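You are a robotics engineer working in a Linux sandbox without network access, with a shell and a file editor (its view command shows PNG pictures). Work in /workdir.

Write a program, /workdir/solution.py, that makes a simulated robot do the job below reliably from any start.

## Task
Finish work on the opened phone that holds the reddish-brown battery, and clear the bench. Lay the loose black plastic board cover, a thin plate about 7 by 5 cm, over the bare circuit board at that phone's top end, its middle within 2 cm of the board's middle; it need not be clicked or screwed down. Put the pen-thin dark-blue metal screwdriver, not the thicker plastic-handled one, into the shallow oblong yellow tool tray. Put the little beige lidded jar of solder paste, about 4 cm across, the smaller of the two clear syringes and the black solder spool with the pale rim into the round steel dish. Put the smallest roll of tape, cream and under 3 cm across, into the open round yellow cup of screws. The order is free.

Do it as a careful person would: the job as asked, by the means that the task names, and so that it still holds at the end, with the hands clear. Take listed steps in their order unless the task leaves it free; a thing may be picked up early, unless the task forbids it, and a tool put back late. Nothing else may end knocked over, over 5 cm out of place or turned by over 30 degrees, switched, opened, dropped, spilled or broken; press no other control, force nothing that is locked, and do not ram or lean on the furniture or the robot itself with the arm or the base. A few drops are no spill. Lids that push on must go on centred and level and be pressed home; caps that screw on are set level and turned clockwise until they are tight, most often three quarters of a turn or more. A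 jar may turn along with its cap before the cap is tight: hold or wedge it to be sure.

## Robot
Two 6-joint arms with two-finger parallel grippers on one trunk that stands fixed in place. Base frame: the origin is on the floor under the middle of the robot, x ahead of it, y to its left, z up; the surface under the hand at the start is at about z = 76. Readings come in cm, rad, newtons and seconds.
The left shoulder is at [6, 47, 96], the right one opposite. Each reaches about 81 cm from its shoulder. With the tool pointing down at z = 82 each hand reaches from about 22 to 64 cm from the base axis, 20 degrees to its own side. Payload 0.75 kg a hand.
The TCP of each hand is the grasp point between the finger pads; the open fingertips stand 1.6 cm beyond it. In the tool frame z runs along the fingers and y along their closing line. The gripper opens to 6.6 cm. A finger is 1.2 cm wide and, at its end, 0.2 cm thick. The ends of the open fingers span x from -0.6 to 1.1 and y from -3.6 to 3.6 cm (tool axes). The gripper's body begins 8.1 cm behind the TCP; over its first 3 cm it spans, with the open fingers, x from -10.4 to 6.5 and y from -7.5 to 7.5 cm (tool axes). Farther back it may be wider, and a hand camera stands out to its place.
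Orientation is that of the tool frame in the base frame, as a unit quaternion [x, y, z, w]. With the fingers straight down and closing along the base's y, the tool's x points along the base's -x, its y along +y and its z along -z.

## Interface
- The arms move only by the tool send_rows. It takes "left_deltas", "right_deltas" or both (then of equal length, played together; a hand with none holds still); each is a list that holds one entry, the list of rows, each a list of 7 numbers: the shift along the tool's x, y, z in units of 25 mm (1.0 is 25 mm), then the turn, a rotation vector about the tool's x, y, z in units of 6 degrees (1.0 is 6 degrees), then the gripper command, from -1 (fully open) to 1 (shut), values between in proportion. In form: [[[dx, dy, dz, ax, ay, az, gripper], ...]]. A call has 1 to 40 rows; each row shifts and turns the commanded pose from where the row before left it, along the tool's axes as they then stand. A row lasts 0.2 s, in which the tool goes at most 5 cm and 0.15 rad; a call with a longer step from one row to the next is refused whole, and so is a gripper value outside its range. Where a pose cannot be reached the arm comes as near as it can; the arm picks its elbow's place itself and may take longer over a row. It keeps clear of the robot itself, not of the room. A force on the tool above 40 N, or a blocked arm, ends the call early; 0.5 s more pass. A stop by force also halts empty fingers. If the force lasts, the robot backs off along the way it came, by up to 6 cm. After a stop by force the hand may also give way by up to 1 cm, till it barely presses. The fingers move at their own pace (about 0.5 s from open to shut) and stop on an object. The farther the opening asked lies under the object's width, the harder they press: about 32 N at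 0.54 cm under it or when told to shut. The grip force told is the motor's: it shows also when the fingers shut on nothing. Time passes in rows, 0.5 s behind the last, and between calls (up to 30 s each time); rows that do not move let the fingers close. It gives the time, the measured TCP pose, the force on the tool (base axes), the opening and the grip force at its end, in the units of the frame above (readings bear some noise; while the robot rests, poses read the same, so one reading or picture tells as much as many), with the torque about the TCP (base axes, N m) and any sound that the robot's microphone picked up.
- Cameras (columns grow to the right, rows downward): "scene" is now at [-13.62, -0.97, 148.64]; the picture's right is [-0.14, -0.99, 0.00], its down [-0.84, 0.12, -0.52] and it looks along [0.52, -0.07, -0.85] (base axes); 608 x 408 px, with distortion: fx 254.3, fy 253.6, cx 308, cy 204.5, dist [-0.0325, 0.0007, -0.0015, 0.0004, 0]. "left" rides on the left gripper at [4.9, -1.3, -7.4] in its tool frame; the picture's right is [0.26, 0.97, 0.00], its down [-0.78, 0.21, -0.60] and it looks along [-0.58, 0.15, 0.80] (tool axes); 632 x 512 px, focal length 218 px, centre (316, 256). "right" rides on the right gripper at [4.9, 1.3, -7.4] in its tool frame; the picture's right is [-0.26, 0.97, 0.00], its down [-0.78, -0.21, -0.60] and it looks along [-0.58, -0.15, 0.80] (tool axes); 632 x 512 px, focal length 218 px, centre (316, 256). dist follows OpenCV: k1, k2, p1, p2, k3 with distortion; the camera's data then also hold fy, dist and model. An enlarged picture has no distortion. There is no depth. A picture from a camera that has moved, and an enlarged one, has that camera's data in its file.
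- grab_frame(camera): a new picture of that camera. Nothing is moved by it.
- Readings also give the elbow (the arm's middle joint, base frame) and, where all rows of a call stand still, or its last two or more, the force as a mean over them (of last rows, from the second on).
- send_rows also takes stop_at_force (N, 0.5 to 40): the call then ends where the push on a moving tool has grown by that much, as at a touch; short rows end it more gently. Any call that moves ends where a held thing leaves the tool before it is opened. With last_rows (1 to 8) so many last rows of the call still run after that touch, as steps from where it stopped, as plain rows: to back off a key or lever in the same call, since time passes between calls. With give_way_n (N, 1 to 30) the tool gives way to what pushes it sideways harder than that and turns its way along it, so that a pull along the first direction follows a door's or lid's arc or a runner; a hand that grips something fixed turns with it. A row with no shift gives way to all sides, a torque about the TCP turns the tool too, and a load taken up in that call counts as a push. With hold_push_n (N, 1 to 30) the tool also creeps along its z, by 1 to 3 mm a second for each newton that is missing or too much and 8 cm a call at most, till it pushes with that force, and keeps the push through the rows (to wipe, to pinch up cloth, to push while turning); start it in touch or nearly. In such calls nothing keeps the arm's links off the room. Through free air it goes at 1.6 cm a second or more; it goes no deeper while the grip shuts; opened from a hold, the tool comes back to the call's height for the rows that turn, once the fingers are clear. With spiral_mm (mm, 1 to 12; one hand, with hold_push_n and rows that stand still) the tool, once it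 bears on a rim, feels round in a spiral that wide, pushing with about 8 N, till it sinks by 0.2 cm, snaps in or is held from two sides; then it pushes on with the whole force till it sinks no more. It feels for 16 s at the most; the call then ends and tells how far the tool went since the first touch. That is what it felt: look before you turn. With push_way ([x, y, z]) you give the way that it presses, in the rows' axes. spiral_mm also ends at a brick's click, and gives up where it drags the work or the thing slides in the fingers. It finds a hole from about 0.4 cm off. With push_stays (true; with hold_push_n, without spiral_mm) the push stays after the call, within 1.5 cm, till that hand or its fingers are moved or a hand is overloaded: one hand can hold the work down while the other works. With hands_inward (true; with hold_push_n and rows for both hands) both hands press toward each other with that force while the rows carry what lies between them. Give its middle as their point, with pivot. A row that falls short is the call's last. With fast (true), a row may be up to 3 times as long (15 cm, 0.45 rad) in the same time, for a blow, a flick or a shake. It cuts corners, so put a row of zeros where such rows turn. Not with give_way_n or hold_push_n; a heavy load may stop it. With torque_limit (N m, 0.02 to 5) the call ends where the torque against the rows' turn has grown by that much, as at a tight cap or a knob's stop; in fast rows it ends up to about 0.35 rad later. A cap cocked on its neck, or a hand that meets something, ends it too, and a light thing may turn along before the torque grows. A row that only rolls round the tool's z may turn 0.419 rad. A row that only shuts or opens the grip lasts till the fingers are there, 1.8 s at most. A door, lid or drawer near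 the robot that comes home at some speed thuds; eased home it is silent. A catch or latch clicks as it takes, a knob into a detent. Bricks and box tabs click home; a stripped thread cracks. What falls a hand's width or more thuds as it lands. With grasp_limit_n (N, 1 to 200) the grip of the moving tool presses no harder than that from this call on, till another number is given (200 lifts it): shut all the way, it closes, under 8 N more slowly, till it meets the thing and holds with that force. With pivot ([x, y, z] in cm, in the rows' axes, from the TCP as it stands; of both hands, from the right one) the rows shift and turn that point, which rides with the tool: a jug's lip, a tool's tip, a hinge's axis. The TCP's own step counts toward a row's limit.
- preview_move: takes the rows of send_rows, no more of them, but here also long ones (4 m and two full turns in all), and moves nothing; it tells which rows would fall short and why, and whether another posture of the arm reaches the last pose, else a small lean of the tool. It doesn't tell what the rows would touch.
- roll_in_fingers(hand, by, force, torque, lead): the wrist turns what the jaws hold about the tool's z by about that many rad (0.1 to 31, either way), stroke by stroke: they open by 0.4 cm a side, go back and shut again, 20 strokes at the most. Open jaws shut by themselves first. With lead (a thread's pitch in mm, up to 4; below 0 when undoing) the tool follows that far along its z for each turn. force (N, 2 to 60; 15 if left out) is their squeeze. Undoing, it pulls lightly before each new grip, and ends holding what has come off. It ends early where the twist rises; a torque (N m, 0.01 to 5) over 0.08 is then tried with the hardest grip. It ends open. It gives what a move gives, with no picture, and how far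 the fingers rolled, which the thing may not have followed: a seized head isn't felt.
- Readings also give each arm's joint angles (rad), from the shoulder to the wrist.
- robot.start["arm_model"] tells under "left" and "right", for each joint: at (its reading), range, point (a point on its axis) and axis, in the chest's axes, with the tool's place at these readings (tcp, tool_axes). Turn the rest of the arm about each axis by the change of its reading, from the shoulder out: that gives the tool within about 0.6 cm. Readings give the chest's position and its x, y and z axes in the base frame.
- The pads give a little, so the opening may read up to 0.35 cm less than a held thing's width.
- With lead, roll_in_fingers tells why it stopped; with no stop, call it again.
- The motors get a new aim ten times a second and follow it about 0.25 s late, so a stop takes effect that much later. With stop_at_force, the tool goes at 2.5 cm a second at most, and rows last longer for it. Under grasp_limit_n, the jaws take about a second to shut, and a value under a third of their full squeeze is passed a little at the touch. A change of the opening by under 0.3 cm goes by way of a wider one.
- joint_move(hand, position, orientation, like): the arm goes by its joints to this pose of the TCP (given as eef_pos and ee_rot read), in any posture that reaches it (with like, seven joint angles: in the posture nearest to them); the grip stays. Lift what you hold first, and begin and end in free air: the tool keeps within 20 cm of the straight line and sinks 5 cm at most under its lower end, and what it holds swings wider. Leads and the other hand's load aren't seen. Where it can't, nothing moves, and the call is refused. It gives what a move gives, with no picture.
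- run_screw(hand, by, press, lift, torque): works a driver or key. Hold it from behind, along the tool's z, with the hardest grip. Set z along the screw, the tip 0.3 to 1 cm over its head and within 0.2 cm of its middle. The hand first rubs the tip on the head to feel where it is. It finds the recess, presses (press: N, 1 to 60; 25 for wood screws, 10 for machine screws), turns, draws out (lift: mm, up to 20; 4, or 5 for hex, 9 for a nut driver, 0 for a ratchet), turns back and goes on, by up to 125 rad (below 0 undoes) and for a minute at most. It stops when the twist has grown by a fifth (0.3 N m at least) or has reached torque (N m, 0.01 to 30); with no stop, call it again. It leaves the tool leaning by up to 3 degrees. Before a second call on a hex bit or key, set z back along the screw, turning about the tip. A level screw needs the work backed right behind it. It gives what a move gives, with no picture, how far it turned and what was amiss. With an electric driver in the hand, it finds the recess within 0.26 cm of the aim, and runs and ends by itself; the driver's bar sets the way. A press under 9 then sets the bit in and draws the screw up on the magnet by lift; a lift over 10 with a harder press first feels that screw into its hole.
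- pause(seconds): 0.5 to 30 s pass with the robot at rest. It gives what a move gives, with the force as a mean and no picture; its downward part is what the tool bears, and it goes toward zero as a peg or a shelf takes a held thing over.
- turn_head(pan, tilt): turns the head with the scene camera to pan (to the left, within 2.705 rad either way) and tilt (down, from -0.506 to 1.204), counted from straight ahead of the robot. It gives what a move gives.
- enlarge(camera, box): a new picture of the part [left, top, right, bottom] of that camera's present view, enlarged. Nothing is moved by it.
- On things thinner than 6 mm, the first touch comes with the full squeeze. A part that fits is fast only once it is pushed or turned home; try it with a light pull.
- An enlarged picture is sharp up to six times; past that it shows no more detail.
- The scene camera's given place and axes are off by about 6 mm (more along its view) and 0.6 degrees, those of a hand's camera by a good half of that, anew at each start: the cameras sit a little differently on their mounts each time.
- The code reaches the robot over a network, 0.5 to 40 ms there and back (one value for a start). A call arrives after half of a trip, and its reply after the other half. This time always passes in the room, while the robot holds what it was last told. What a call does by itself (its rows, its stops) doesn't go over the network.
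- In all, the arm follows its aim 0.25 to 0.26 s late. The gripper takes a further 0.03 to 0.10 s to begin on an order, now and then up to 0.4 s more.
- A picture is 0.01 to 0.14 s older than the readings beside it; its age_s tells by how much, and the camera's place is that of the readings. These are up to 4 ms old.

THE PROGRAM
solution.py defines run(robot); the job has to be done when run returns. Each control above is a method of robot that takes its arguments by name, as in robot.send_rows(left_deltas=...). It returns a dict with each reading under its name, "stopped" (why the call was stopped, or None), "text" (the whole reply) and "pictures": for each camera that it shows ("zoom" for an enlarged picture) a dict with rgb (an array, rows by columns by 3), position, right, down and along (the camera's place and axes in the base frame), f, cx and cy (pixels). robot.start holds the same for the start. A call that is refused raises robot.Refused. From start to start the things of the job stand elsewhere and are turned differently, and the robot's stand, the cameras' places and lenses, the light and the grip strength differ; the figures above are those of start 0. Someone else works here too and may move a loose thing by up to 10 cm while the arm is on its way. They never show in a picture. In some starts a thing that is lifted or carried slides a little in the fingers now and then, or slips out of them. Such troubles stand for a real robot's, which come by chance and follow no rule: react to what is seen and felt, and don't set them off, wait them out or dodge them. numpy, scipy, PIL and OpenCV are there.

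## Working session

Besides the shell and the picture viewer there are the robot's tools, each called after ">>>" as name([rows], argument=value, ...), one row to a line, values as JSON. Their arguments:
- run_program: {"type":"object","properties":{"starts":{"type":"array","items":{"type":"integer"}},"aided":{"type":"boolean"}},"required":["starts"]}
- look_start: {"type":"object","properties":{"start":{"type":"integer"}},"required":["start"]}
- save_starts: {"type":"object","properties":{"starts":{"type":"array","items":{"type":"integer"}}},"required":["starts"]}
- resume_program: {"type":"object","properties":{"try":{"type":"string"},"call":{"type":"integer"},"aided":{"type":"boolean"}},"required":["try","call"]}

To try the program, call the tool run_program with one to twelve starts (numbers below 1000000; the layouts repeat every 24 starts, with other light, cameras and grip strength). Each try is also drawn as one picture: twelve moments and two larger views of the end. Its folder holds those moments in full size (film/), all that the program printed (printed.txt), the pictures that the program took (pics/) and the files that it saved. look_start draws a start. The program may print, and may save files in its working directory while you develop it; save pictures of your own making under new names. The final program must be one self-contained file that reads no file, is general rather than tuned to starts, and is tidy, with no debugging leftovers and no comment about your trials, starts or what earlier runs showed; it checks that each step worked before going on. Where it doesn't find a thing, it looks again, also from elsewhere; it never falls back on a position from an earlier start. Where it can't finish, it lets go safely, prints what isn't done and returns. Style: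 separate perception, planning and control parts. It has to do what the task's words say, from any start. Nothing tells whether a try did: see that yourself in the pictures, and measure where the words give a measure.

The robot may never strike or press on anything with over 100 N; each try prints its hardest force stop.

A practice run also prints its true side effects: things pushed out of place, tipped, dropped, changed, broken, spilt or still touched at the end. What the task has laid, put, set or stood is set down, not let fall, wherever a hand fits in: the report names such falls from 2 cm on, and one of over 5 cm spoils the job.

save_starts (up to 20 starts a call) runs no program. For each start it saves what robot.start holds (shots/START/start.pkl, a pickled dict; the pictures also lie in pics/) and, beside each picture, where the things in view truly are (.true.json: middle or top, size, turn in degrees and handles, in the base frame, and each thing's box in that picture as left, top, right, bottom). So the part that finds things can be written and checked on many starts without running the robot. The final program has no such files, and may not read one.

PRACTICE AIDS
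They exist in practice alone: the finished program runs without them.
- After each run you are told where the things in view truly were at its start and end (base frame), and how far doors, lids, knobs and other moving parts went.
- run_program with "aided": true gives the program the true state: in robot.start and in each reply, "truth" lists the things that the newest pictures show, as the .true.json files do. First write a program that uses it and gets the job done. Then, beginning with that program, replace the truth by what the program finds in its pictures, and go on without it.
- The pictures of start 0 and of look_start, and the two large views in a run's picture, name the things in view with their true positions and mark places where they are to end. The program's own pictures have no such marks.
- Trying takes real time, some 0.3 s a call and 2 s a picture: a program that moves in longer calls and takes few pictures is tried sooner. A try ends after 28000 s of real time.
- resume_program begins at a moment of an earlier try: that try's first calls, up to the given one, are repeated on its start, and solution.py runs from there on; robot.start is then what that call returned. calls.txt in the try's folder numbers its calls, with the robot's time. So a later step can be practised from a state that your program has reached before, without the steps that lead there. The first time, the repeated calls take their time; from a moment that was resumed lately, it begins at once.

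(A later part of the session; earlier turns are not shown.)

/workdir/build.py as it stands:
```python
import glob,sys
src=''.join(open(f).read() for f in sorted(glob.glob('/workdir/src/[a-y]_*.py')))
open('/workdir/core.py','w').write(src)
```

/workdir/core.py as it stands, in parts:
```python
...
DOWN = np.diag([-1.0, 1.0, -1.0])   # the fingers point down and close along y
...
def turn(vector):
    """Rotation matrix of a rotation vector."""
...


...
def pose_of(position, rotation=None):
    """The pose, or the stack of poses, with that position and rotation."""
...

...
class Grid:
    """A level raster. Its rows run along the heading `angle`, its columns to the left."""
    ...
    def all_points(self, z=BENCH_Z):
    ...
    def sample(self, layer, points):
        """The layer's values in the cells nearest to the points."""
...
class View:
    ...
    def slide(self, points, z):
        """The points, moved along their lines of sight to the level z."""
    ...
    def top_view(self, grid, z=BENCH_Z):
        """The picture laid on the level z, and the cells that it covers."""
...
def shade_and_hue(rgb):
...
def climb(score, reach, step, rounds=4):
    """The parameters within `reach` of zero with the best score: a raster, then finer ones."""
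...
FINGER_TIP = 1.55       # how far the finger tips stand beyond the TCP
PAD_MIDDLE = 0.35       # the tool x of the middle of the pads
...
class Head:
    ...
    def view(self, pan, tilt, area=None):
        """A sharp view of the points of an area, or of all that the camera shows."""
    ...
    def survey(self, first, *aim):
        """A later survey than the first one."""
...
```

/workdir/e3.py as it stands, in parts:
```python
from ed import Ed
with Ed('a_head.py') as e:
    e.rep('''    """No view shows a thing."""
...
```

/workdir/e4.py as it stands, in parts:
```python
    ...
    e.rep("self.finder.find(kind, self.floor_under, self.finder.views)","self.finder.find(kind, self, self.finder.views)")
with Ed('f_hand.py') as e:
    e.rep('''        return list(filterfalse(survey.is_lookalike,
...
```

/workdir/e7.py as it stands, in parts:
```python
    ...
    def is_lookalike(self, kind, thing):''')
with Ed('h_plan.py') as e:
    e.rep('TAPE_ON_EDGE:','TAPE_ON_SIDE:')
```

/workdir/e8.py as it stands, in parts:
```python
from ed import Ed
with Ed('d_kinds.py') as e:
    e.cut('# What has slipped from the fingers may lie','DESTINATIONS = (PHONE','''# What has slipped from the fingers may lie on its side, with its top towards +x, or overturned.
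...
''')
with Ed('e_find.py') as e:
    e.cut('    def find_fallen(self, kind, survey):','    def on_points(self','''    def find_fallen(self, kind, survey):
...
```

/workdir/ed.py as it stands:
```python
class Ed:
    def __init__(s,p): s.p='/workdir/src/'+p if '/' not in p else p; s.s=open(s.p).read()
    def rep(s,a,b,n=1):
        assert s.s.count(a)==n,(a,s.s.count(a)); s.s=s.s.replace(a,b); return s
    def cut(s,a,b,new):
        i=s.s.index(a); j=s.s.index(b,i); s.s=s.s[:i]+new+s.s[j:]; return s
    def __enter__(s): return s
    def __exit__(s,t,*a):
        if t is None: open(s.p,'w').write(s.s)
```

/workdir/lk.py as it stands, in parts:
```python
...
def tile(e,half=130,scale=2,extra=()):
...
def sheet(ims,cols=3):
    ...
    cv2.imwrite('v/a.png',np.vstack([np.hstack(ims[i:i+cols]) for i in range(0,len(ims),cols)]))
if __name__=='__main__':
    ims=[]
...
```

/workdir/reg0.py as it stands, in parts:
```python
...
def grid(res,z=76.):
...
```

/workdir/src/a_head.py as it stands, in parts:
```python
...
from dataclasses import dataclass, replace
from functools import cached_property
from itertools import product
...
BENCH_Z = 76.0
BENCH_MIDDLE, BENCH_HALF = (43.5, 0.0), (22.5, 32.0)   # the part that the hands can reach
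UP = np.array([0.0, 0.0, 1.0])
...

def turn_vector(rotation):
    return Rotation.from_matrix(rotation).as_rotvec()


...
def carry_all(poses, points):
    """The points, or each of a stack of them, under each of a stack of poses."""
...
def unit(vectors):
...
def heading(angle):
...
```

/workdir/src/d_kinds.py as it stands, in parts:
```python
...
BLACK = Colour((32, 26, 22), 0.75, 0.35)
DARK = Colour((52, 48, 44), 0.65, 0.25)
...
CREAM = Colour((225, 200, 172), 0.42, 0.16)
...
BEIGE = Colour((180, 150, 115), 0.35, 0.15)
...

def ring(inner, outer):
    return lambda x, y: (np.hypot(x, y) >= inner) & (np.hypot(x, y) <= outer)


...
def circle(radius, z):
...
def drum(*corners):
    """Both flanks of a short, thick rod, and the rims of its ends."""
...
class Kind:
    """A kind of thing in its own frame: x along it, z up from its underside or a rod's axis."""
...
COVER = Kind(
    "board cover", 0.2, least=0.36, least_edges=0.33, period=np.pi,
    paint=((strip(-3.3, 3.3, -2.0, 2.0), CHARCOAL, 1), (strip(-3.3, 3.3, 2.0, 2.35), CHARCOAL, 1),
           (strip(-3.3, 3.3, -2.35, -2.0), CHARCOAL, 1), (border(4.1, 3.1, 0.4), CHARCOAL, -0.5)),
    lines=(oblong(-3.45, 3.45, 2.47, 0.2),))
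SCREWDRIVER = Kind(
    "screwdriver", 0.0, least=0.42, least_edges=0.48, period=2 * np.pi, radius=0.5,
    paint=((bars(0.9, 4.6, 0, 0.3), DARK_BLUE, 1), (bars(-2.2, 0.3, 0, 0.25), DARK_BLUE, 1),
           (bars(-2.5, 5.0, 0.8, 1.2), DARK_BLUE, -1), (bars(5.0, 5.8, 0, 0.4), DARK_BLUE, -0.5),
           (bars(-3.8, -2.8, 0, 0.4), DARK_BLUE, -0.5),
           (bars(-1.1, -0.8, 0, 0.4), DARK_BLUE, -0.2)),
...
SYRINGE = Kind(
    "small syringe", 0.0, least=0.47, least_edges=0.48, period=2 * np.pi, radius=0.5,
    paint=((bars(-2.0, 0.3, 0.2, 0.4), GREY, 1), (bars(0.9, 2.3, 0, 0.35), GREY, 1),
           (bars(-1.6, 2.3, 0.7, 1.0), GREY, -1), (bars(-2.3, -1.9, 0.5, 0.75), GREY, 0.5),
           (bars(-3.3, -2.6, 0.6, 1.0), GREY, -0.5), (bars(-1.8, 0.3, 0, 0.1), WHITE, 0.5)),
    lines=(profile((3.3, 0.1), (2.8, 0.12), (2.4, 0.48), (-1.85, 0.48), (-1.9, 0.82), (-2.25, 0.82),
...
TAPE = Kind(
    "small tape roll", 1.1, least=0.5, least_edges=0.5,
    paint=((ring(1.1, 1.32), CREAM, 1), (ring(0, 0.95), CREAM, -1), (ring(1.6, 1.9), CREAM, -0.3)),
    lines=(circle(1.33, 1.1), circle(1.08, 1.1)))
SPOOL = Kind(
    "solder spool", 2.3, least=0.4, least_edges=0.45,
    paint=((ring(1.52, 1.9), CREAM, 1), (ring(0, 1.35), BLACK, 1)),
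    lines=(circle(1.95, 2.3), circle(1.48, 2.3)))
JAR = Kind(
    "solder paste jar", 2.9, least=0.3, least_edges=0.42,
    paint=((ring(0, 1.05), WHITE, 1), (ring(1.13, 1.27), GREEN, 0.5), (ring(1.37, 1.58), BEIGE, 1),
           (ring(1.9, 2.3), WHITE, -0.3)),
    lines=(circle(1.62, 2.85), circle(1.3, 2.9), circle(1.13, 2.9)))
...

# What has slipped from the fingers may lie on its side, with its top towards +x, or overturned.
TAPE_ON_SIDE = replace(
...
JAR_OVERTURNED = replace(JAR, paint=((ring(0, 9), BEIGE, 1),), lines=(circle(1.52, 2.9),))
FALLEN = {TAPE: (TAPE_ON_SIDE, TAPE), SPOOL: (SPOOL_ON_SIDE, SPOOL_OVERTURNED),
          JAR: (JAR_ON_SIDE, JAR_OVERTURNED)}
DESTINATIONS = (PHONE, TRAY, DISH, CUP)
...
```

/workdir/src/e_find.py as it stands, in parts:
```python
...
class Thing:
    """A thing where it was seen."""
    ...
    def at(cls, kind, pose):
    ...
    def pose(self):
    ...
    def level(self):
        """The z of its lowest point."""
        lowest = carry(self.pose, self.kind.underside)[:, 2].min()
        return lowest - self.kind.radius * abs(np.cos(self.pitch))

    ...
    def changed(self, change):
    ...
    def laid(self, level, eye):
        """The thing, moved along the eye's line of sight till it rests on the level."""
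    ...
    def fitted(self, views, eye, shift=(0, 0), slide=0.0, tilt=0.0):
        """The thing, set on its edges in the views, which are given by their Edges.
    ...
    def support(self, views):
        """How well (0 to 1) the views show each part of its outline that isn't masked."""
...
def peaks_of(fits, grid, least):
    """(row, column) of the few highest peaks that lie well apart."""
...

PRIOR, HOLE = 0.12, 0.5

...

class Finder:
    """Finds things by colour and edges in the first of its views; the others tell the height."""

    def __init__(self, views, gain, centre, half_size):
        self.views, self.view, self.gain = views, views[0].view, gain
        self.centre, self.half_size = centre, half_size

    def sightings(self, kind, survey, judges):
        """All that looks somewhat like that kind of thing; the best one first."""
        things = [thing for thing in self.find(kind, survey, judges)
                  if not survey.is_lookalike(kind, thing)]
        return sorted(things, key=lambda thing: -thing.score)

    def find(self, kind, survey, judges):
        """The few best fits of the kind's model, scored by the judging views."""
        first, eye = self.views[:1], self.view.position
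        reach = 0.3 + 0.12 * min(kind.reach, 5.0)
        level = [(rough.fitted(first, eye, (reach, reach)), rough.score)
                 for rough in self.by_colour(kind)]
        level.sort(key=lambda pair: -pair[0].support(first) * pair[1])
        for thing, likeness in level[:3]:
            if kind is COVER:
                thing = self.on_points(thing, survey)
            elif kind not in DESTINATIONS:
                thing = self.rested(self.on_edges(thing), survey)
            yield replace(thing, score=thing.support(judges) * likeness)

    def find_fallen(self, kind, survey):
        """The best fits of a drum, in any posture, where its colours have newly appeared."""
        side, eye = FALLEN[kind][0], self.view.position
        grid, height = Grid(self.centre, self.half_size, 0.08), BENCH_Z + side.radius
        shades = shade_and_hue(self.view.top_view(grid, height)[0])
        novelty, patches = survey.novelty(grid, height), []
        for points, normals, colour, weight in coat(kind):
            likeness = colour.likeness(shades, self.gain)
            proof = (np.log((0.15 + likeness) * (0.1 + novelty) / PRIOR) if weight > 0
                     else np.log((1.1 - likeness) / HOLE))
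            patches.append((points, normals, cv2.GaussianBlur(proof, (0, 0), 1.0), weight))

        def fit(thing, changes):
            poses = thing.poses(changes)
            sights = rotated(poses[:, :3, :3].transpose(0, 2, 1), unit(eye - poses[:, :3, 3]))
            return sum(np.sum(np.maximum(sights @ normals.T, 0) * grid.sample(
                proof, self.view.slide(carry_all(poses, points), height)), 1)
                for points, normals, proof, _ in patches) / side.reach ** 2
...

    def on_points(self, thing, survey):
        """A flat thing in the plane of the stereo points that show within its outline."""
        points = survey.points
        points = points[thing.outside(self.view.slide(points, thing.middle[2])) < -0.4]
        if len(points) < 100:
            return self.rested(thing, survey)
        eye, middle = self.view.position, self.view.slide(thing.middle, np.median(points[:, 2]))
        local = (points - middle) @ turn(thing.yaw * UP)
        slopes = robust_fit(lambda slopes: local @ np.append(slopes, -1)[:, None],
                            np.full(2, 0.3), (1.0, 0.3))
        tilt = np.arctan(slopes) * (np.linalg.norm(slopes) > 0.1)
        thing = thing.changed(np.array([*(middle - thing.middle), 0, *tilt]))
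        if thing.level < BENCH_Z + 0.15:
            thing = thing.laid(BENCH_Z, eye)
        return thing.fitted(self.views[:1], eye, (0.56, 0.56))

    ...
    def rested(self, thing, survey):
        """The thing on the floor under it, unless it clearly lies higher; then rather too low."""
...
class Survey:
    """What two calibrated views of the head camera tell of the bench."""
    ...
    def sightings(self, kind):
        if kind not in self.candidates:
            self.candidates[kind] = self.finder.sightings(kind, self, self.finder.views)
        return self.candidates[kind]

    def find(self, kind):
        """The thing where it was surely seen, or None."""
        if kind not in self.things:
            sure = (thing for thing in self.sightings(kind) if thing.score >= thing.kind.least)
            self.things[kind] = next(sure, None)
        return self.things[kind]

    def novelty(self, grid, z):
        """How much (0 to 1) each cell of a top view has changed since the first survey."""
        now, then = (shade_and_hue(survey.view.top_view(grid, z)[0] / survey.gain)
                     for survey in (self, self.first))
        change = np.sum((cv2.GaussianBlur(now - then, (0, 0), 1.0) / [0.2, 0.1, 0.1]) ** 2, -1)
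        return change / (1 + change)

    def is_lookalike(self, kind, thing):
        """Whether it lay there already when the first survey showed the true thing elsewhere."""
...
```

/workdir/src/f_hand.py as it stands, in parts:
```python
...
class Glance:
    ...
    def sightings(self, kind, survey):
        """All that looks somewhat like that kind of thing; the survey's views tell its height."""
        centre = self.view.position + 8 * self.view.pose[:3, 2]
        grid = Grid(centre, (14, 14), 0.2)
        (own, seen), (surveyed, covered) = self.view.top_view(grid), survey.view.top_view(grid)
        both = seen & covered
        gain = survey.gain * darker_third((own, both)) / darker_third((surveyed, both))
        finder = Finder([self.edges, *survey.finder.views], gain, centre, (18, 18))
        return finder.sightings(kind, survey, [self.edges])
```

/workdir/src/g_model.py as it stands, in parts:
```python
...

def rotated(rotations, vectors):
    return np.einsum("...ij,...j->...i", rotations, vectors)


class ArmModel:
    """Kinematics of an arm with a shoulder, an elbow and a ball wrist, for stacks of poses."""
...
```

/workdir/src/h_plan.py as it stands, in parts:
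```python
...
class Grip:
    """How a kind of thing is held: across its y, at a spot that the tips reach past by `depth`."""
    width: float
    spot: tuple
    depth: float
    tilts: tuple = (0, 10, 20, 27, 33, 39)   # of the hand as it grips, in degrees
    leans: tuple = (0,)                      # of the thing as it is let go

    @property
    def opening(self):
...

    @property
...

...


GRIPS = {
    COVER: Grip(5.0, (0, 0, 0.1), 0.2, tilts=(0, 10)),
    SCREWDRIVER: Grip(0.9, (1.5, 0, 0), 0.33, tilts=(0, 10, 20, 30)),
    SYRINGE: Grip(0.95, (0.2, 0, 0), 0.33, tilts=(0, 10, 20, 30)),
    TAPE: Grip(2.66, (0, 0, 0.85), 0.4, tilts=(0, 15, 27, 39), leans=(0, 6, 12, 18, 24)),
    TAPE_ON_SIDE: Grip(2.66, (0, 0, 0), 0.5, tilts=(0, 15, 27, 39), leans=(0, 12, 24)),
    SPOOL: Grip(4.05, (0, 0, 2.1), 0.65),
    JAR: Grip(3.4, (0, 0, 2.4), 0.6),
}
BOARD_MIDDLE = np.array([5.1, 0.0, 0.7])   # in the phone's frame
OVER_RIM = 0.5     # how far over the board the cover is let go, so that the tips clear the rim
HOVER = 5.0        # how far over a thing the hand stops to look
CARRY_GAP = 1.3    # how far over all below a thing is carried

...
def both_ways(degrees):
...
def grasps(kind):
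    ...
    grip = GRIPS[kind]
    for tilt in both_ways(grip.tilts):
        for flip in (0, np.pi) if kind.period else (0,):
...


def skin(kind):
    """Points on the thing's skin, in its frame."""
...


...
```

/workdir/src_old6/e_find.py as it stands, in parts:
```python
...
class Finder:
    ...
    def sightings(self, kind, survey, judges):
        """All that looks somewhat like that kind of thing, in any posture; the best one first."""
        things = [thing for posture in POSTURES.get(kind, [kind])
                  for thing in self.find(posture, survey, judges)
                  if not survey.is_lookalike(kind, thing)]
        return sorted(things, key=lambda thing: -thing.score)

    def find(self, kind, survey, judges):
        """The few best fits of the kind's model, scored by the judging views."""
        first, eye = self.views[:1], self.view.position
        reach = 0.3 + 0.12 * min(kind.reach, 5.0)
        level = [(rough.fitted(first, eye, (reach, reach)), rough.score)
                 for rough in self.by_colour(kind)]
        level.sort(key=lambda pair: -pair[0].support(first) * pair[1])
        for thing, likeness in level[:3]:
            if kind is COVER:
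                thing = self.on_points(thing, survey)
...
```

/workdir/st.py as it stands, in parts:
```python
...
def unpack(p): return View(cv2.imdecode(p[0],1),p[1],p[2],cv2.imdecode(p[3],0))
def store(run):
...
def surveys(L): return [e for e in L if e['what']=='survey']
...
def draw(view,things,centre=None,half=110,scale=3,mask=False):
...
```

View /workdir/v/a.png

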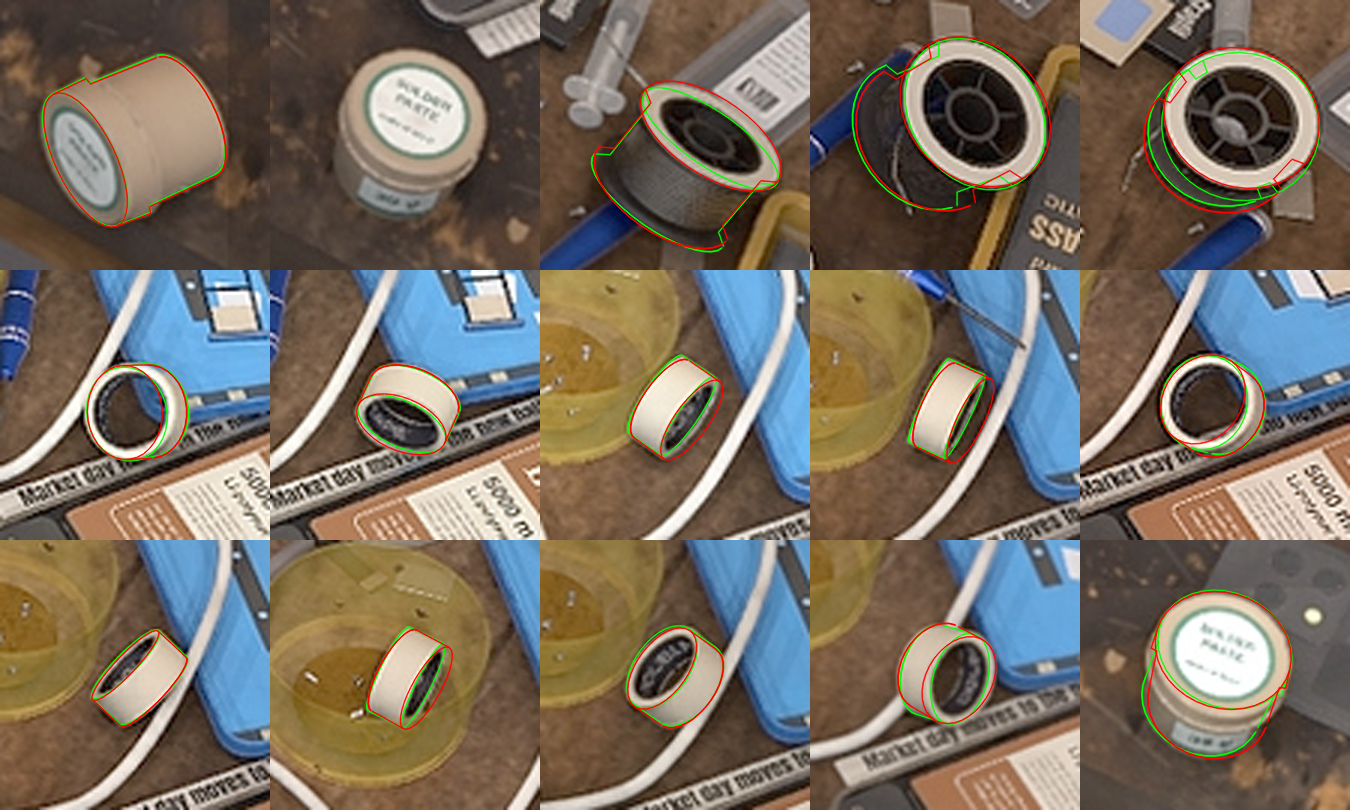

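```bash
cd /workdir && nproc && free -g | head -2 && cat > e9.py <<'E'
from ed import Ed
with Ed('d_kinds.py') as e:
    e.cut('# What has slipped from the fingers may lie','FALLEN = {','''# A drum that has fallen may lie on its side, with its top towards +x, or be overturned.
TAPE_ON_SIDE = Kind(
    TAPE.name, 0.0, least=0.5, least_edges=0.45, period=np.pi, radius=1.33,
    paint=((everywhere, CREAM, 1),), lines=(drum((-0.55, 1.33), (0.55, 1.33)),))
SPOOL_ON_SIDE = Kind(
    SPOOL.name, 0.0, least=0.35, least_edges=0.3, period=2 * np.pi, radius=2.0,
    paint=((everywhere, DARK, 1),),
    lines=(drum((-1.15, 2.0), (-0.9, 1.7), (0.9, 1.7), (1.15, 2.0)),))
JAR_ON_SIDE = Kind(
    JAR.name, 0.0, least=0.42, least_edges=0.42, period=2 * np.pi, radius=1.62,
    paint=((everywhere, BEIGE, 1),),
    lines=(drum((-1.45, 1.52), (0.45, 1.55), (0.5, 1.7), (1.45, 1.66)),))
SPOOL_OVERTURNED = Kind(
    SPOOL.name, SPOOL.face, least=0.35, least_edges=0.3,
    paint=((everywhere, BLACK, 1),), lines=(circle(2.0, SPOOL.face),))
JAR_OVERTURNED = Kind(
    JAR.name, JAR.face, least=0.42, least_edges=0.42,
    paint=((everywhere, BEIGE, 1),), lines=(circle(1.52, JAR.face),))
''')
    e.rep('''def ring(inner, outer):''','''def everywhere(x, y):
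    return np.ones_like(x + y, bool)


def ring(inner, outer):''')
with Ed('e_find.py') as e:
    e.cut('PRIOR, HOLE =','class Finder:','')
    e.cut('    def find_fallen(self, kind, survey):','    def on_points(self','''    def find_fallen(self, kind, survey):
        """The few best fits of a drum in any posture, where its colours have newly appeared."""
        eye, drums = self.view.position, DrumFinder(kind, survey)
        for rough in drums.roughly():
            thing = rough.fitted(self.views[:1], eye, (0.3, 0.3))
            thing = thing.laid(BENCH_Z + 1.5, eye).fitted(self.views[1:], eye, slide=2.0)
            thing = self.rested(drums.in_posture(thing), survey)
            yield replace(thing, score=thing.support(self.views) * rough.score)

''')
    e.rep('''class Finder:''','''class DrumFinder:
    """Fits a drum's painted faces and side to what has changed since the first survey."""

    def __init__(self, kind, survey):
        self.kind, self.view = kind, survey.view
        self.side, self.overturned = FALLEN[kind]
        self.grid, self.height = Grid(BENCH_MIDDLE, BENCH_HALF, 0.1), BENCH_Z + self.side.radius
        shades = shade_and_hue(self.view.top_view(self.grid, self.height)[0])
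        novelty = survey.novelty(self.grid, self.height)
        self.patches, self.signs = [], 0   # each patch with a map of the signs for and against it
        for points, areas, colour, weight in self.painted():
            likeness = colour.likeness(shades, survey.gain)
            odds = (0.15 + likeness) * (0.1 + novelty) / 0.12 if weight > 0 else 2.2 - 2 * likeness
            signs = cv2.GaussianBlur(np.log(odds), (0, 0), 0.8)
            self.patches.append((points, areas, signs))
            self.signs = np.maximum(self.signs, signs * (weight > 0))

    def painted(self):
        """Patches of its skin: their points, the points' area vectors, colour and weight."""
        half, radius = self.kind.face / 2, self.side.radius
        step = radius / 5
        disc = Grid((0, 0), (radius, radius), step).all_points(0.0).reshape(-1, 3)
        disc = disc[np.linalg.norm(disc, axis=1) < radius]
        for posture, outward in ((self.kind, 1), (self.overturned, -1)):
            for area, *paint in posture.paint:
                points = np.roll(disc[area(disc[:, 0], disc[:, 1])] + outward * half * UP, 1, 1)
                yield points, np.tile([outward * step ** 2, 0, 0], (len(points), 1)), *paint
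        spokes = np.roll([radius * heading(angle) for angle in np.arange(24) * np.pi / 12], 1, 1)
        for x in half * np.linspace(-0.8, 0.8, 5):
            yield spokes + [x, 0, 0], spokes * np.pi / 12 * 0.4 * half, *self.side.paint[0][1:]

    def fit(self, thing, changes):
        """The signs, summed over what shows of the thing after each change; about 1 if it is it."""
        poses = thing.poses(changes)
        sights = rotated(poses[:, :3, :3].transpose(0, 2, 1), unit(self.view.position - thing.middle))
        total = 0
        for points, areas, signs in self.patches:
            spots = self.view.slide(carry_all(poses, points), self.height)
            total += np.sum(np.maximum(sights @ areas.T, 0) * self.grid.sample(signs, spots), 1)
        return total / (3.3 * self.side.reach ** 2)

    def roughly(self):
        """The few best fits, each given by the drum's side."""
        blobs = cv2.GaussianBlur(self.signs, (0, 0), 0.5 * self.side.reach / self.grid.step)
        for row, column in peaks_of(blobs, self.grid, 0.6):
            thing = Thing(self.side, self.grid.points((column, row), self.height))
            change, fit = climb(partial(self.fit, thing), step=[0.4, 0.4, 1, 0.39, 0.39, 1],
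                                reach=[0.8, 0.8, 0, self.side.period / 2, np.pi / 2, 0])
            if fit > 0.55:
                yield replace(thing.changed(change), score=min(fit, 1.0))

    def in_posture(self, thing):
        """A fit of the drum's side, as the posture that it is nearest to."""
        axis = thing.pose[:3, 0]
        if abs(axis[2]) < np.sqrt(0.5):
            return Thing.at(self.side, thing.pose)
        up = axis * np.sign(axis[2])
        return Thing(self.kind if axis[2] > 0 else self.overturned,
                     thing.position - self.kind.face / 2 * up,
                     pitch=-np.arctan2(up[0], up[2]), roll=-np.arcsin(up[1]))


class Finder:''')
    e.cut('''        if kind not in self.candidates:''','    def find(self, kind):','''        """All that looks somewhat like that kind of thing, in any posture; the best one first."""
        if kind not in self.candidates:
            things = self.finder.sightings(kind, self, self.finder.views)
            doubtful = not things or things[0].score < 1.3 * kind.least
            if doubtful and kind in FALLEN and self.first is not self:
                things = self.sifted(kind, [*things, *self.finder.find_fallen(kind, self)])
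            self.candidates[kind] = things
        return self.candidates[kind]

    def sifted(self, kind, things):
        """The sightings that are no lookalikes, the best one first."""
        things = [thing for thing in things if not self.is_lookalike(kind, thing)]
        return sorted(things, key=lambda thing: -thing.score)

''')
    e.rep("things = self.finder.sightings(kind, self, self.finder.views)","things = self.sifted(kind, self.finder.find(kind, self, self.finder.views))")
    e.cut('''    def sightings(self, kind, survey, judges):''','    def find(self, kind, survey, judges):','')
    e.rep('''        change = np.sum((cv2.GaussianBlur(now - then, (0, 0), 1.0) / [0.2, 0.1, 0.1]) ** 2, -1)
''','''        now, then = (cv2.GaussianBlur(shades, (0, 0), 0.8) for shades in (now, then))
        beyond = now - np.clip(now, cv2.erode(then, None), cv2.dilate(then, None))
        change = np.sum((beyond / [0.14, 0.07, 0.07]) ** 2, -1)
''')
    e.rep("return lowest - self.kind.radius * abs(np.cos(self.pitch))","return lowest - self.kind.radius * np.cos(self.pitch)") if False else None
with Ed('f_hand.py') as e:
    e.rep("return finder.sightings(kind, survey, [self.edges])","return survey.sifted(kind, finder.find(kind, survey, [self.edges]))")
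with Ed('a_head.py') as e:
    e.rep("import cached_property","import cached_property, partial")
    e.rep('''def turn_vector(rotation):''','''def rotated(rotations, vectors):
    return np.einsum("...ij,...j->...i", rotations, vectors)


def turn_vector(rotation):''')
with Ed('g_model.py') as e:
    e.rep('''def rotated(rotations, vectors):
    return np.einsum("...ij,...j->...i", rotations, vectors)


''','')
E
python3 e9.py && python3 build.py && cat > t62.py <<'E'
from st import *
from lk import sheet
import time
K={'jar':JAR,'spool':SPOOL,'tape':TAPE}; ims=[]
def post(x): return 'S' if x.kind.radius else 'U' if x.kind in FALLEN else 'O'
def tilt(x):
    ax=x.pose[:3,0] if x.kind.radius else x.pose[:3,2]*(1 if x.kind in FALLEN else -1); return round(np.degrees(np.arccos(np.clip(ax[2],-1,1))))
def mid(x): return x.position if x.kind.radius else (x.position+x.middle)/2
if __name__=='__main__':
  for a in sys.argv[1:]:
    k,run,i=a.split(':'); kind=K[k]; L,s=store(run); S=surveys(L); first=Survey(*[unpack(v) for v in S[0]['views']]); e=S[int(i)-1]; sv=Survey(*[unpack(v) for v in e['views']],first)
    [sv.find(d) for d in DESTINATIONS]; first.find(kind)
    t=e['truth'].get(kind.name); c=np.array(t['centre']); t0=time.time(); X=sv.sifted(kind,sv.finder.find_fallen(kind,sv))
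    print(a,c,t['tilt'],'%.1fs'%(time.time()-t0),[(post(x),(mid(x)-c).round(1).tolist(),tilt(x),round(float(x.score),2)) for x in X[:2]],'| all',[(post(x),round(float(x.score),2)) for x in sv.sightings(kind)[:3]])
    ims+=[draw(unpack(e['views'][0]),sv.sightings(kind)[:1],c,45,3)]
  sheet(ims,5)
E
python3 t62.py $(cat set62.txt) 2>&1 | cut -c1-200
```

```text
2
               total        used        free      shared  buff/cache   available
Mem:               3           0           3           0           0           3
jar:034_start151:7 [24.5  2.  77.6] 84 1.5s [('S', [-0.3, 0.1, 0.3], 104, 0.54), ('S', [3.4, -10.5, 1.6], 73, 0.07)] | all [('S', 0.54), ('U', 0.27), ('S', 0.07)]
jar:034_start151:6 [26.5  7.  77.4] 0 1.2s [('S', [1.4, -15.5, 1.7], 70, 0.08)] | all [('U', 0.59)]
spool:035_start54:3 [46.4 -1.6 78.1] 21 1.8s [('O', [-0.9, -0.5, -0.1], 151, 0.45), ('S', [-20.2, 12.5, 0.2], 129, 0.23)] | all [('U', 0.51), ('O', 0.45), ('S', 0.23)]
spool:035_start55:3 [41.9 -7.7 77.9] 16 1.7s [('U', [0.6, -0.1, -0.3], 15, 0.91), ('S', [-18.5, 9.8, 3.8], 112, 0.23)] | all [('U', 0.72)]
spool:035_start48:3 [46.   0.4 77.9] 21 1.6s [('U', [0.5, -0.3, -0.1], 20, 0.9), ('O', [-18.6, 11.5, -0.7], 178, 0.17)] | all [('U', 0.64)]
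tape:026_start76:2 [40.  16.4 77.3] 42 1.0s [('S', [-0.2, -0.2, 0.1], 121, 0.54)] | all [('U', 0.65)]
tape:026_start76:3 [40.4 15.9 77.4] 90 0.6s [('S', [-0.0, 0.0, -0.0], 87, 0.74)] | all [('S', 0.74), ('U', 0.59)]
tape:026_start77:2 [41.1 19.9 77.4] 89 0.6s [('S', [-0.1, -0.1, -0.0], 98, 0.58)] | all [('S', 0.58)]
tape:026_start80:2 [41.3 14.4 77.4] 90 0.9s [('S', [-0.1, -0.2, -0.0], 82, 0.67)] | all [('S', 0.67)]
tape:029_start91:3 [40.3 15.9 77.2] 34 0.3s [] | all [('U', 0.69)]
tape:029_start92:3 [41.  19.  77.4] 119 1.2s [('S', [-0.0, -0.1, 0.0], 118, 0.64)] | all [('S', 0.64)]
tape:029_start92:4 [41.4 22.5 77.8] 90 1.2s [('S', [-0.1, -0.1, 0.1], 96, 0.58), ('U', [-1.5, -17.0, -0.6], 34, 0.15)] | all [('S', 0.58), ('U', 0.15)]
tape:029_start94:3 [40.5 19.  77.4] 133 0.6s [('S', [0.0, -0.1, -0.0], 129, 0.57)] | all [('S', 0.57)]
tape:029_start98:3 [39.5 17.2 77.4] 58 0.4s [('S', [0.1, 0.0, -0.0], 126, 0.46)] | all [('S', 0.46), ('U', 0.39)]
jar:035_start50:3 [26.4  6.2 77.5] 4 1.1s [('U', [-0.1, 0.0, 0.1], 6, 0.75), ('S', [23.4, -10.5, 0.6], 65, 0.2)] | all [('U', 0.69)]
```

```bash
cd /workdir && cat > e10.py <<'E'
from ed import Ed
with Ed('d_kinds.py') as e:
    e.rep("TAPE.name, 0.0, least=0.5,","TAPE.name, 0.0, least=0.42,")
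with Ed('e_find.py') as e:
    e.rep("step=[0.4, 0.4, 1, 0.39, 0.39, 1]","step=[0.27, 0.27, 1, 0.31, 0.31, 1]")
    e.rep("if fit > 0.55:","if fit > 0.45:")
with Ed('h_plan.py') as e:
    e.rep('''at a spot that the tips reach past by `depth`."""
    width: float
    spot: tuple
    depth: float
''','''at a spot that the tips reach past."""
    width: float
    spot: tuple
    depths: tuple                            # how far past it; the first is the surest hold
''')
    e.cut('GRIPS = {','BOARD_MIDDLE','''GRIPS = {
    COVER: Grip(5.0, (0, 0, 0.1), (0.2,), tilts=(0, 10)),
    SCREWDRIVER: Grip(0.9, (1.5, 0, 0), (0.33,), tilts=(0, 10, 20, 30)),
    SYRINGE: Grip(0.95, (0.2, 0, 0), (0.33,), tilts=(0, 10, 20, 30)),
    TAPE: Grip(2.66, (0, 0, 0.85), (0.4,), tilts=(0, 15, 27, 39), leans=(0, 6, 12, 18, 24)),
    TAPE_ON_SIDE: Grip(2.66, (0, 0, 0), (0.5,), tilts=(0, 15, 27, 39), leans=(0, 12, 24)),
    SPOOL: Grip(4.05, (0, 0, 2.1), (1.4, 0.65)),
    SPOOL_ON_SIDE: Grip(4.05, (0, 0, 0), (1.2, 0.6), tilts=(0, 15, 27, 39)),
    JAR: Grip(3.4, (0, 0, 2.4), (1.4, 0.6)),
    JAR_ON_SIDE: Grip(3.4, (0.2, 0, 0), (0.9, 0.5), tilts=(0, 15, 27, 39)),
}
GRIPS |= {SPOOL_OVERTURNED: GRIPS[SPOOL], JAR_OVERTURNED: GRIPS[JAR]}
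''')
    e.cut('''    for tilt in both_ways(grip.tilts):''','def skin(kind):','''    flips = (0, np.pi) if kind.period else (0,)
    for depth, tilt, flip in product(grip.depths, both_ways(grip.tilts), flips):
        rotation = turn(flip * UP) @ turn([0, tilt, 0]) @ DOWN
        pads = rotation @ [PAD_MIDDLE, 0, FINGER_TIP - depth]
        cost = (tilt / np.radians(1.5 * max(grip.tilts))) ** 2 + grip.depths[0] - depth
        yield pose_of(grip.spot - pads, rotation), cost


''')
E
python3 e10.py && python3 build.py && python3 t62.py $(cat set62.txt) 2>&1 | cut -c1-170 | sed -n '1,5p;10p;14p'; cat t46.py
```

```text
jar:034_start151:7 [24.5  2.  77.6] 84 2.8s [('S', [-0.1, 0.1, 0.1], 86, 0.7), ('O', [15.8, 16.5, 1.0], 143, 0.23)] | all [('S', 0.7), ('U', 0.27), ('O', 0.23)]
jar:034_start151:6 [26.5  7.  77.4] 0 2.5s [('S', [13.5, 11.9, 1.3], 54, 0.13), ('S', [1.5, -15.5, 1.6], 77, 0.07)] | all [('U', 0.59)]
spool:035_start54:3 [46.4 -1.6 78.1] 21 3.4s [('U', [-0.4, -0.6, -0.4], 19, 0.82), ('S', [-20.3, 12.6, 0.2], 130, 0.23)] | all [('U', 0.82), ('U', 0.51), ('S', 0.23)]
spool:035_start55:3 [41.9 -7.7 77.9] 16 3.7s [('U', [0.6, -0.1, -0.3], 15, 0.91), ('S', [-17.0, 9.8, 1.0], 114, 0.21)] | all [('U', 0.72)]
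spool:035_start48:3 [46.   0.4 77.9] 21 2.7s [('U', [0.5, -0.3, -0.2], 19, 0.9), ('O', [-19.6, 11.1, 0.8], 168, 0.17)] | all [('U', 0.64)]
tape:029_start91:3 [40.3 15.9 77.2] 34 0.3s [] | all [('U', 0.69)]
tape:029_start98:3 [39.5 17.2 77.4] 58 0.8s [('S', [-0.3, -0.1, 0.5], 128, 0.45)] | all [('S', 0.45), ('U', 0.39)]
from rp import *
for a in sys.argv[1:]:
    run,i,name=a.split(':'); L,arms,sv,pl=replay(run,int(i)); k=[v for n,v in KINDS.items() if name in n][0]
    t0=time.time(); th0=sv.find(k) or sv.sightings(k)[0]; tg=sv.find(TARGETS[k]); t1=time.time()
    cont=[o for o in (sv.find(o) for o in TARGETS if o is not k) if o and tg.outside(o.position)<0]; t2=time.time()
    try:
        p=pl.plan(arms,th0,tg,cont,[]); print(describe(p.put.tool),(p.put.thing[:3,3]-tg.position).round(2)); w,_=pl.carry_way(p,p.pick.tool,inverse(p.pick.tool)@p.pick.thing)
        print(a,th(th0),'|',p.arm.name,'%.2f %.2f'%(p.pick.cost,p.put.cost),describe(p.pick.tool),'off',(p.pick.thing[:3,3]-th0.position).round(2),'zs',(w[::3,2,3]-76).round(1),'put',p.put.tool[2,3].round(1)-76,'%.0f %.0f %.0fs'%(t1-t0,t2-t1,time.time()-t2))
    except Trouble as e: print(a,e)
```

```bash
cd /workdir && ls && wc -l src/*.py && cat build.py && cat slip.txt only.txt && cat harness.py
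```

```text
__pycache__
build.py
core.py
d10.py
dev.py
e1.py
e10.py
e2.py
e3.py
e4.py
e5.py
e6.py
e7.py
e8.py
e9.py
ed.py
fr.py
harness.py
lk.py
mkset.py
only.txt
pics
plot.py
reg0.py
rp.py
runs
set.pkl
set62.txt
shots
slip.txt
solution.py
src
src_old3
src_old4
src_old5
src_old6
st.py
start0
stub.py
t1.py
t10.py
t11.py
t12.py
t13.py
t14.py
t15.py
t16.py
t17.py
t18.py
t19.py
t2.py
t20.py
t21.py
t22.py
t23.py
t24.py
t25.py
t26.py
t27.py
t28.py
t29.py
t3.py
t30.py
t31.py
t32.py
t33.py
t34.py
t35.py
t36.py
t37.py
t38.py
t39.py
t4.py
t40.py
t41.py
t42.py
t43.py
t44.py
t45.py
t46.py
t47.py
t48.py
t49.py
t5.py
t50.py
t51.py
t52.py
t53.py
t54.py
t55.py
t56.py
t57.py
t58.py
t59.py
t6.py
t60.py
t61.py
t62.py
t7.py
t8.py
t9.py
truth.py
v
   129 src/a_head.py
   298 src/b_views.py
    77 src/c_edges.py
   172 src/d_kinds.py
   359 src/e_find.py
    99 src/f_hand.py
   168 src/g_model.py
   350 src/h_plan.py
   256 src/i_control.py
   265 src/j_job.py
  2173 total
import glob,sys
src=''.join(open(f).read() for f in sorted(glob.glob('/workdir/src/[a-y]_*.py')))
open('/workdir/core.py','w').write(src)
1.0 1 jar spool
jar spool
"""dev harness: logging round core.py"""
import sys, time, pickle, os, traceback, importlib.util
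import numpy as np, cv2
np.set_printoptions(precision=2,suppress=True,linewidth=200)
def load():
    spec=importlib.util.spec_from_file_location('core','/workdir/core.py'); C=importlib.util.module_from_spec(spec); sys.modules['core']=C; spec.loader.exec_module(C); return C
def describe(T):
    z=T[:3,2]; return '%s tilt %.1f->%d xh %.1f'%(T[:3,3].round(2),np.degrees(np.arccos(np.clip(-z[2],-1,1))),np.degrees(np.arctan2(z[1],z[0])),np.degrees(np.arctan2(T[1,0],T[0,0])))
def th(t): return 'None' if t is None else '%s %s yaw %.1f pitch %.1f sc %.2f'%(t.kind.name,t.position.round(2),np.degrees(t.yaw),np.degrees(t.pitch),t.score)
def pack(v): return (cv2.imencode('.jpg',v.rgb,[1,97,cv2.IMWRITE_JPEG_SAMPLING_FACTOR,cv2.IMWRITE_JPEG_SAMPLING_FACTOR_444])[1],v.lens,v.pose,cv2.imencode('.png',v.free)[1])
NAMES={'board cover','opened phone','solder paste jar','steel dish','precision screwdriver','tool tray','solder spool','small tape roll','screw cup','small syringe'}
TRUE={n:n for n in NAMES}; TRUE['screwdriver']='precision screwdriver'
MID={'board cover':[0,0,.1],'screwdriver':[0,0,0],'small syringe':[0.8,0,0],'small tape roll':[0,0,.55],'solder spool':[0,0,1.15],'solder paste jar':[0,0,1.45]}
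SLIP_RANGE={'solder paste jar':(0.35,0.8),'solder spool':(0.2,0.9)}
class Spy:
    def __init__(s,robot,log): s._r=robot; s._log=log; s.n=0; s.drop=None; s.t=0; s.truth={}; s.start=robot.start; s.Refused=robot.Refused
    def __getattr__(s,name):
        f=getattr(s._r,name)
        def call(**k):
            s.n+=1
            if getattr(s,'drop') and name=='send_rows':
                rows=(k.get('left_deltas') or k.get('right_deltas'))[0]
                for row in rows[-s.drop[0]-3:]: row[6]=s.drop[1]
                s.drop=None
            try: r=f(**k)
            except s._r.Refused as e: s._log('REFUSED',name,e); raise
            s.t=r.get('t',s.t)
            for t in r.get('truth') or []:
                if 'centre' in t: s.truth[t['name']]=(s.n,t)
            if r.get('stopped'): s._log('STOPPED',name,r['stopped'])
            for line in r.get('text','').splitlines():
                if 'sound' in line.lower() or 'hear' in line.lower(): s._log('SOUND',line[:200])
            return r
        return call
def instrument(C,robot):
    out=open('log.txt','w',buffering=1); store=open('store.pkl','wb')
    def log(*a): print('[%d %.0f]'%(spy.n,spy.t),*a,file=out)
    def keep(**k): pickle.dump(dict(k,n=spy.n),store); store.flush()
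    spy=Spy(robot,log); state={'survey':0}
    def wrap(cls,name,after=None,before=None):
        f=getattr(cls,name)
        def g(*a,**k):
            if before: before(*a,**k)
            t=time.process_time()
            try: r=f(*a,**k)
            except C.Trouble as e: log('TROUBLE in',name,':',e); raise
            if after: after(r,time.process_time()-t,*a,**k)
            return r
        setattr(cls,name,g)
    def follow(r,t,arm,way,*a,**k):
        g=np.asarray(way)[-1]; p=arm.pose
        log('  move',arm.name,describe(g),'off',(p[:3,3]-g[:3,3]).round(2),np.degrees(C.turn_vector(p[:3,:3]@g[:3,:3].T)).round(1),'F',arm.reading('ft_force'),'gap',arm.gap)
        keep(what='move',hand=arm.name,cmd=arm.nominal.inverse(arm.command)[0],q=arm.joints,q0=state['q0'],aim=arm.model.inverse(g)[0],bias=arm.bias,fr=arm.friction,touch=a[1:] and a[1],F=arm.reading('ft_force'))
    wrap(C.Arm,'follow',follow,lambda arm,*a,**k:state.update(q0=arm.joints))
    wrap(C.HandCamera,'calibrate',lambda r,t,c:log('mount',c.arm.name,(c.mount-c.given_mount)[:3,3],'%.1fs'%t))
    wrap(C.Arm,'set_gap',lambda r,t,arm,*a,**k:log('  grip',arm.name,a,'->',arm.gap,arm.reading('gripper_force'),describe(arm.pose),'F',arm.reading('ft_force')))
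    def looked(r,t,cam,survey,load=None):
        arm=cam.arm; fixed=bool(cam.fixes) and cam.fixes[-1] is not state.get(arm.name); state[arm.name]=cam.fixes[-1]
        res=C.pose_gap(cam.fixes[-1][1],arm.model.forward(cam.fixes[-1][0])[0]); jump=C.pose_gap(state['before'],arm.pose)
        log('  look',arm.name,'' if fixed else 'PREDICTED',getattr(C.register,'info',None),'jump %.2f %.1f res %.2f %.1f'%(jump[0],np.degrees(jump[1]),res[0],np.degrees(res[1])),'at',describe(arm.pose),'%.1fs'%t)
        T={k:v[1] for k,v in spy.truth.items() if v[0]==spy.n}; tf=state.get('transfer'); hold=None if tf is None else tf.hold
        if hold is not None and TRUE[tf.kind.name] in T:
            x=T[TRUE[tf.kind.name]]; log('  inhand true',C.carry(C.inverse(arm.pose),x['centre']).round(2),'expected',C.carry(hold,MID[tf.kind.name]).round(2),x.get('yaw'),x.get('tilt'))
        keep(what='look',hand=arm.name,view=pack(r.view),free=cv2.imencode('.png',r.view.free)[1],ok=fixed,gap=arm.gap,mount=cam.mount,tool=arm.pose,survey=state['survey'],truth=T,hold=hold,kind=tf and tf.kind.name)
    wrap(C.HandCamera,'look',looked,lambda cam,*a,**k:state.update(before=cam.arm.pose))
    wrap(C.Transfer,'run',None,lambda tf:state.update(transfer=tf))
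    wrap(C.Job,'search',lambda r,t,j,k:r.score<k.least and log('  UNSURE',th(r)))
    wrap(C.Job,'attempt',None,lambda j,k:log('ATTEMPT',k.name,j.tries[k],rss()))
    wrap(C.Job,'report',lambda r,t,j:(log('TRIES',[v for v in j.tries.values()],[(k.name,str(v)) for k,v in j.troubles.items()]),print([v for v in j.tries.values()])))
    def tr(t):
        c=[(v[0],v[1]['centre'],v[1].get('yaw'),v[1].get('tilt')) for k,v in spy.truth.items() if t is not None and k.split()[-1]==t.kind.name.split()[-1] and k in NAMES]
        return c or ''
    def seen(tag):
        def after(r,t,gl,a,*b,**k):
            log('  '+tag,th(r),'| from',th(a) if hasattr(a,'kind') else a.name,tr(r),'%.1fs'%t)
            if r is not None: keep(what='seen',tag=tag,kind=r.kind.name,position=r.position,yaw=r.yaw,pitch=r.pitch,score=r.score)
            elif hasattr(a,'kind'): keep(what='seen',tag='missed',kind=a.kind.name,position=a.position,yaw=a.yaw,pitch=a.pitch,score=0)
        return after
    wrap(C.Glance,'sightings',lambda r,t,gl,k,sv:log('  sightings',[th(x) for x in r]))
    for n in ('confirm',):
        if hasattr(C.Glance,n): wrap(C.Glance,n,seen(n))
    def surveyed(r,t,sv,left,right,*a):
        state['survey']+=1; keep(what='survey',views=[pack(left),pack(right)],index=state['survey'],truth={k:v[1] for k,v in spy.truth.items() if v[0]>=spy.n-12}); log('SURVEY',state['survey'],'gain',sv.gain,'%.1fs'%t)
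    wrap(C.Survey,'__init__',surveyed)
    f0=C.Survey.find
    def find(sv,kind):
        new=kind not in sv.things; r=f0(sv,kind)
        if new: log('  found'+('' if sv is not sv.first else '1'),th(r) if r else kind.name+' NONE',[round(float(x.score),2) for x in sv.sightings(kind)])
        return r
    C.Survey.find=find
    wrap(C.Head,'first_look',lambda r,t,h:(keep(what='room',points=r[0].astype(np.float16)),log('head error',h.error.round(4),len(r[0]),'%.1fs'%t)))
    def planned(r,t,pl,*a):
        log('PLAN',r.thing.kind.name,r.arm.name,'costs %.2f %.2f'%(r.pick.cost,r.put.cost),'pick',describe(r.pick.tool),'put',describe(r.put.tool),r.put.thing[:3,3]-r.target.position,'%.1fs'%t)
    wrap(C.Planner,'plan',planned)
    if os.path.exists('/workdir/only.txt'):
        only=open('/workdir/only.txt').read().split(); C.TARGETS={k:v for k,v in C.TARGETS.items() if any(n in k.name for n in only)}
    if os.path.exists('/workdir/slip.txt'):
        prob,most,*names=open('/workdir/slip.txt').read().split(); prob=float(prob); C.MOST_TRIES=int(most)
        rng=np.random.default_rng(int(1e4*abs(robot.start['left_eef_pos'][0])+1e2*abs(robot.start['right_eef_pos'][1]))); done=set(); bo=C.Transfer.bring_over
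        def bring_over(tf,way):
            if tf.kind.name in done or rng.random()>prob or names and not any(n in tf.kind.name for n in names): done.add(tf.kind.name); return bo(tf,way)
            done.add(tf.kind.name); i=int(rng.uniform(*SLIP_RANGE.get(tf.kind.name,(0.2,0.9)))*len(way)); arm=tf.arm
            arm.follow(way[:3],C.CARRY_PACE,True); tf.aim=tf.plan.put.tool
            log('FORCED SLIP',tf.kind.name,i,len(way),(way[i]@tf.hold)[:3,3]); spy.drop=(3,1-2*(tf.grip.width+0.5)/6.6)
            arm.follow(way[2:i+3],C.CARRY_PACE)
            raise C.Trouble('forced slip')
        C.Transfer.bring_over=bring_over
    pickle.dump({k:v for k,v in robot.start.items()},open('start.pkl','wb'))
    C.dev_log=log
    return spy
def run(robot,entry=None):
    C=load(); spy=instrument(C,robot); t=time.time()
    try: (entry or (lambda C,r:C.run(r)))(C,spy)
    except Exception: C.dev_log(traceback.format_exc()); print(traceback.format_exc()[-600:])
    C.dev_log('END real %.0f cpu %.0f'%(time.time()-t,time.process_time()))
```

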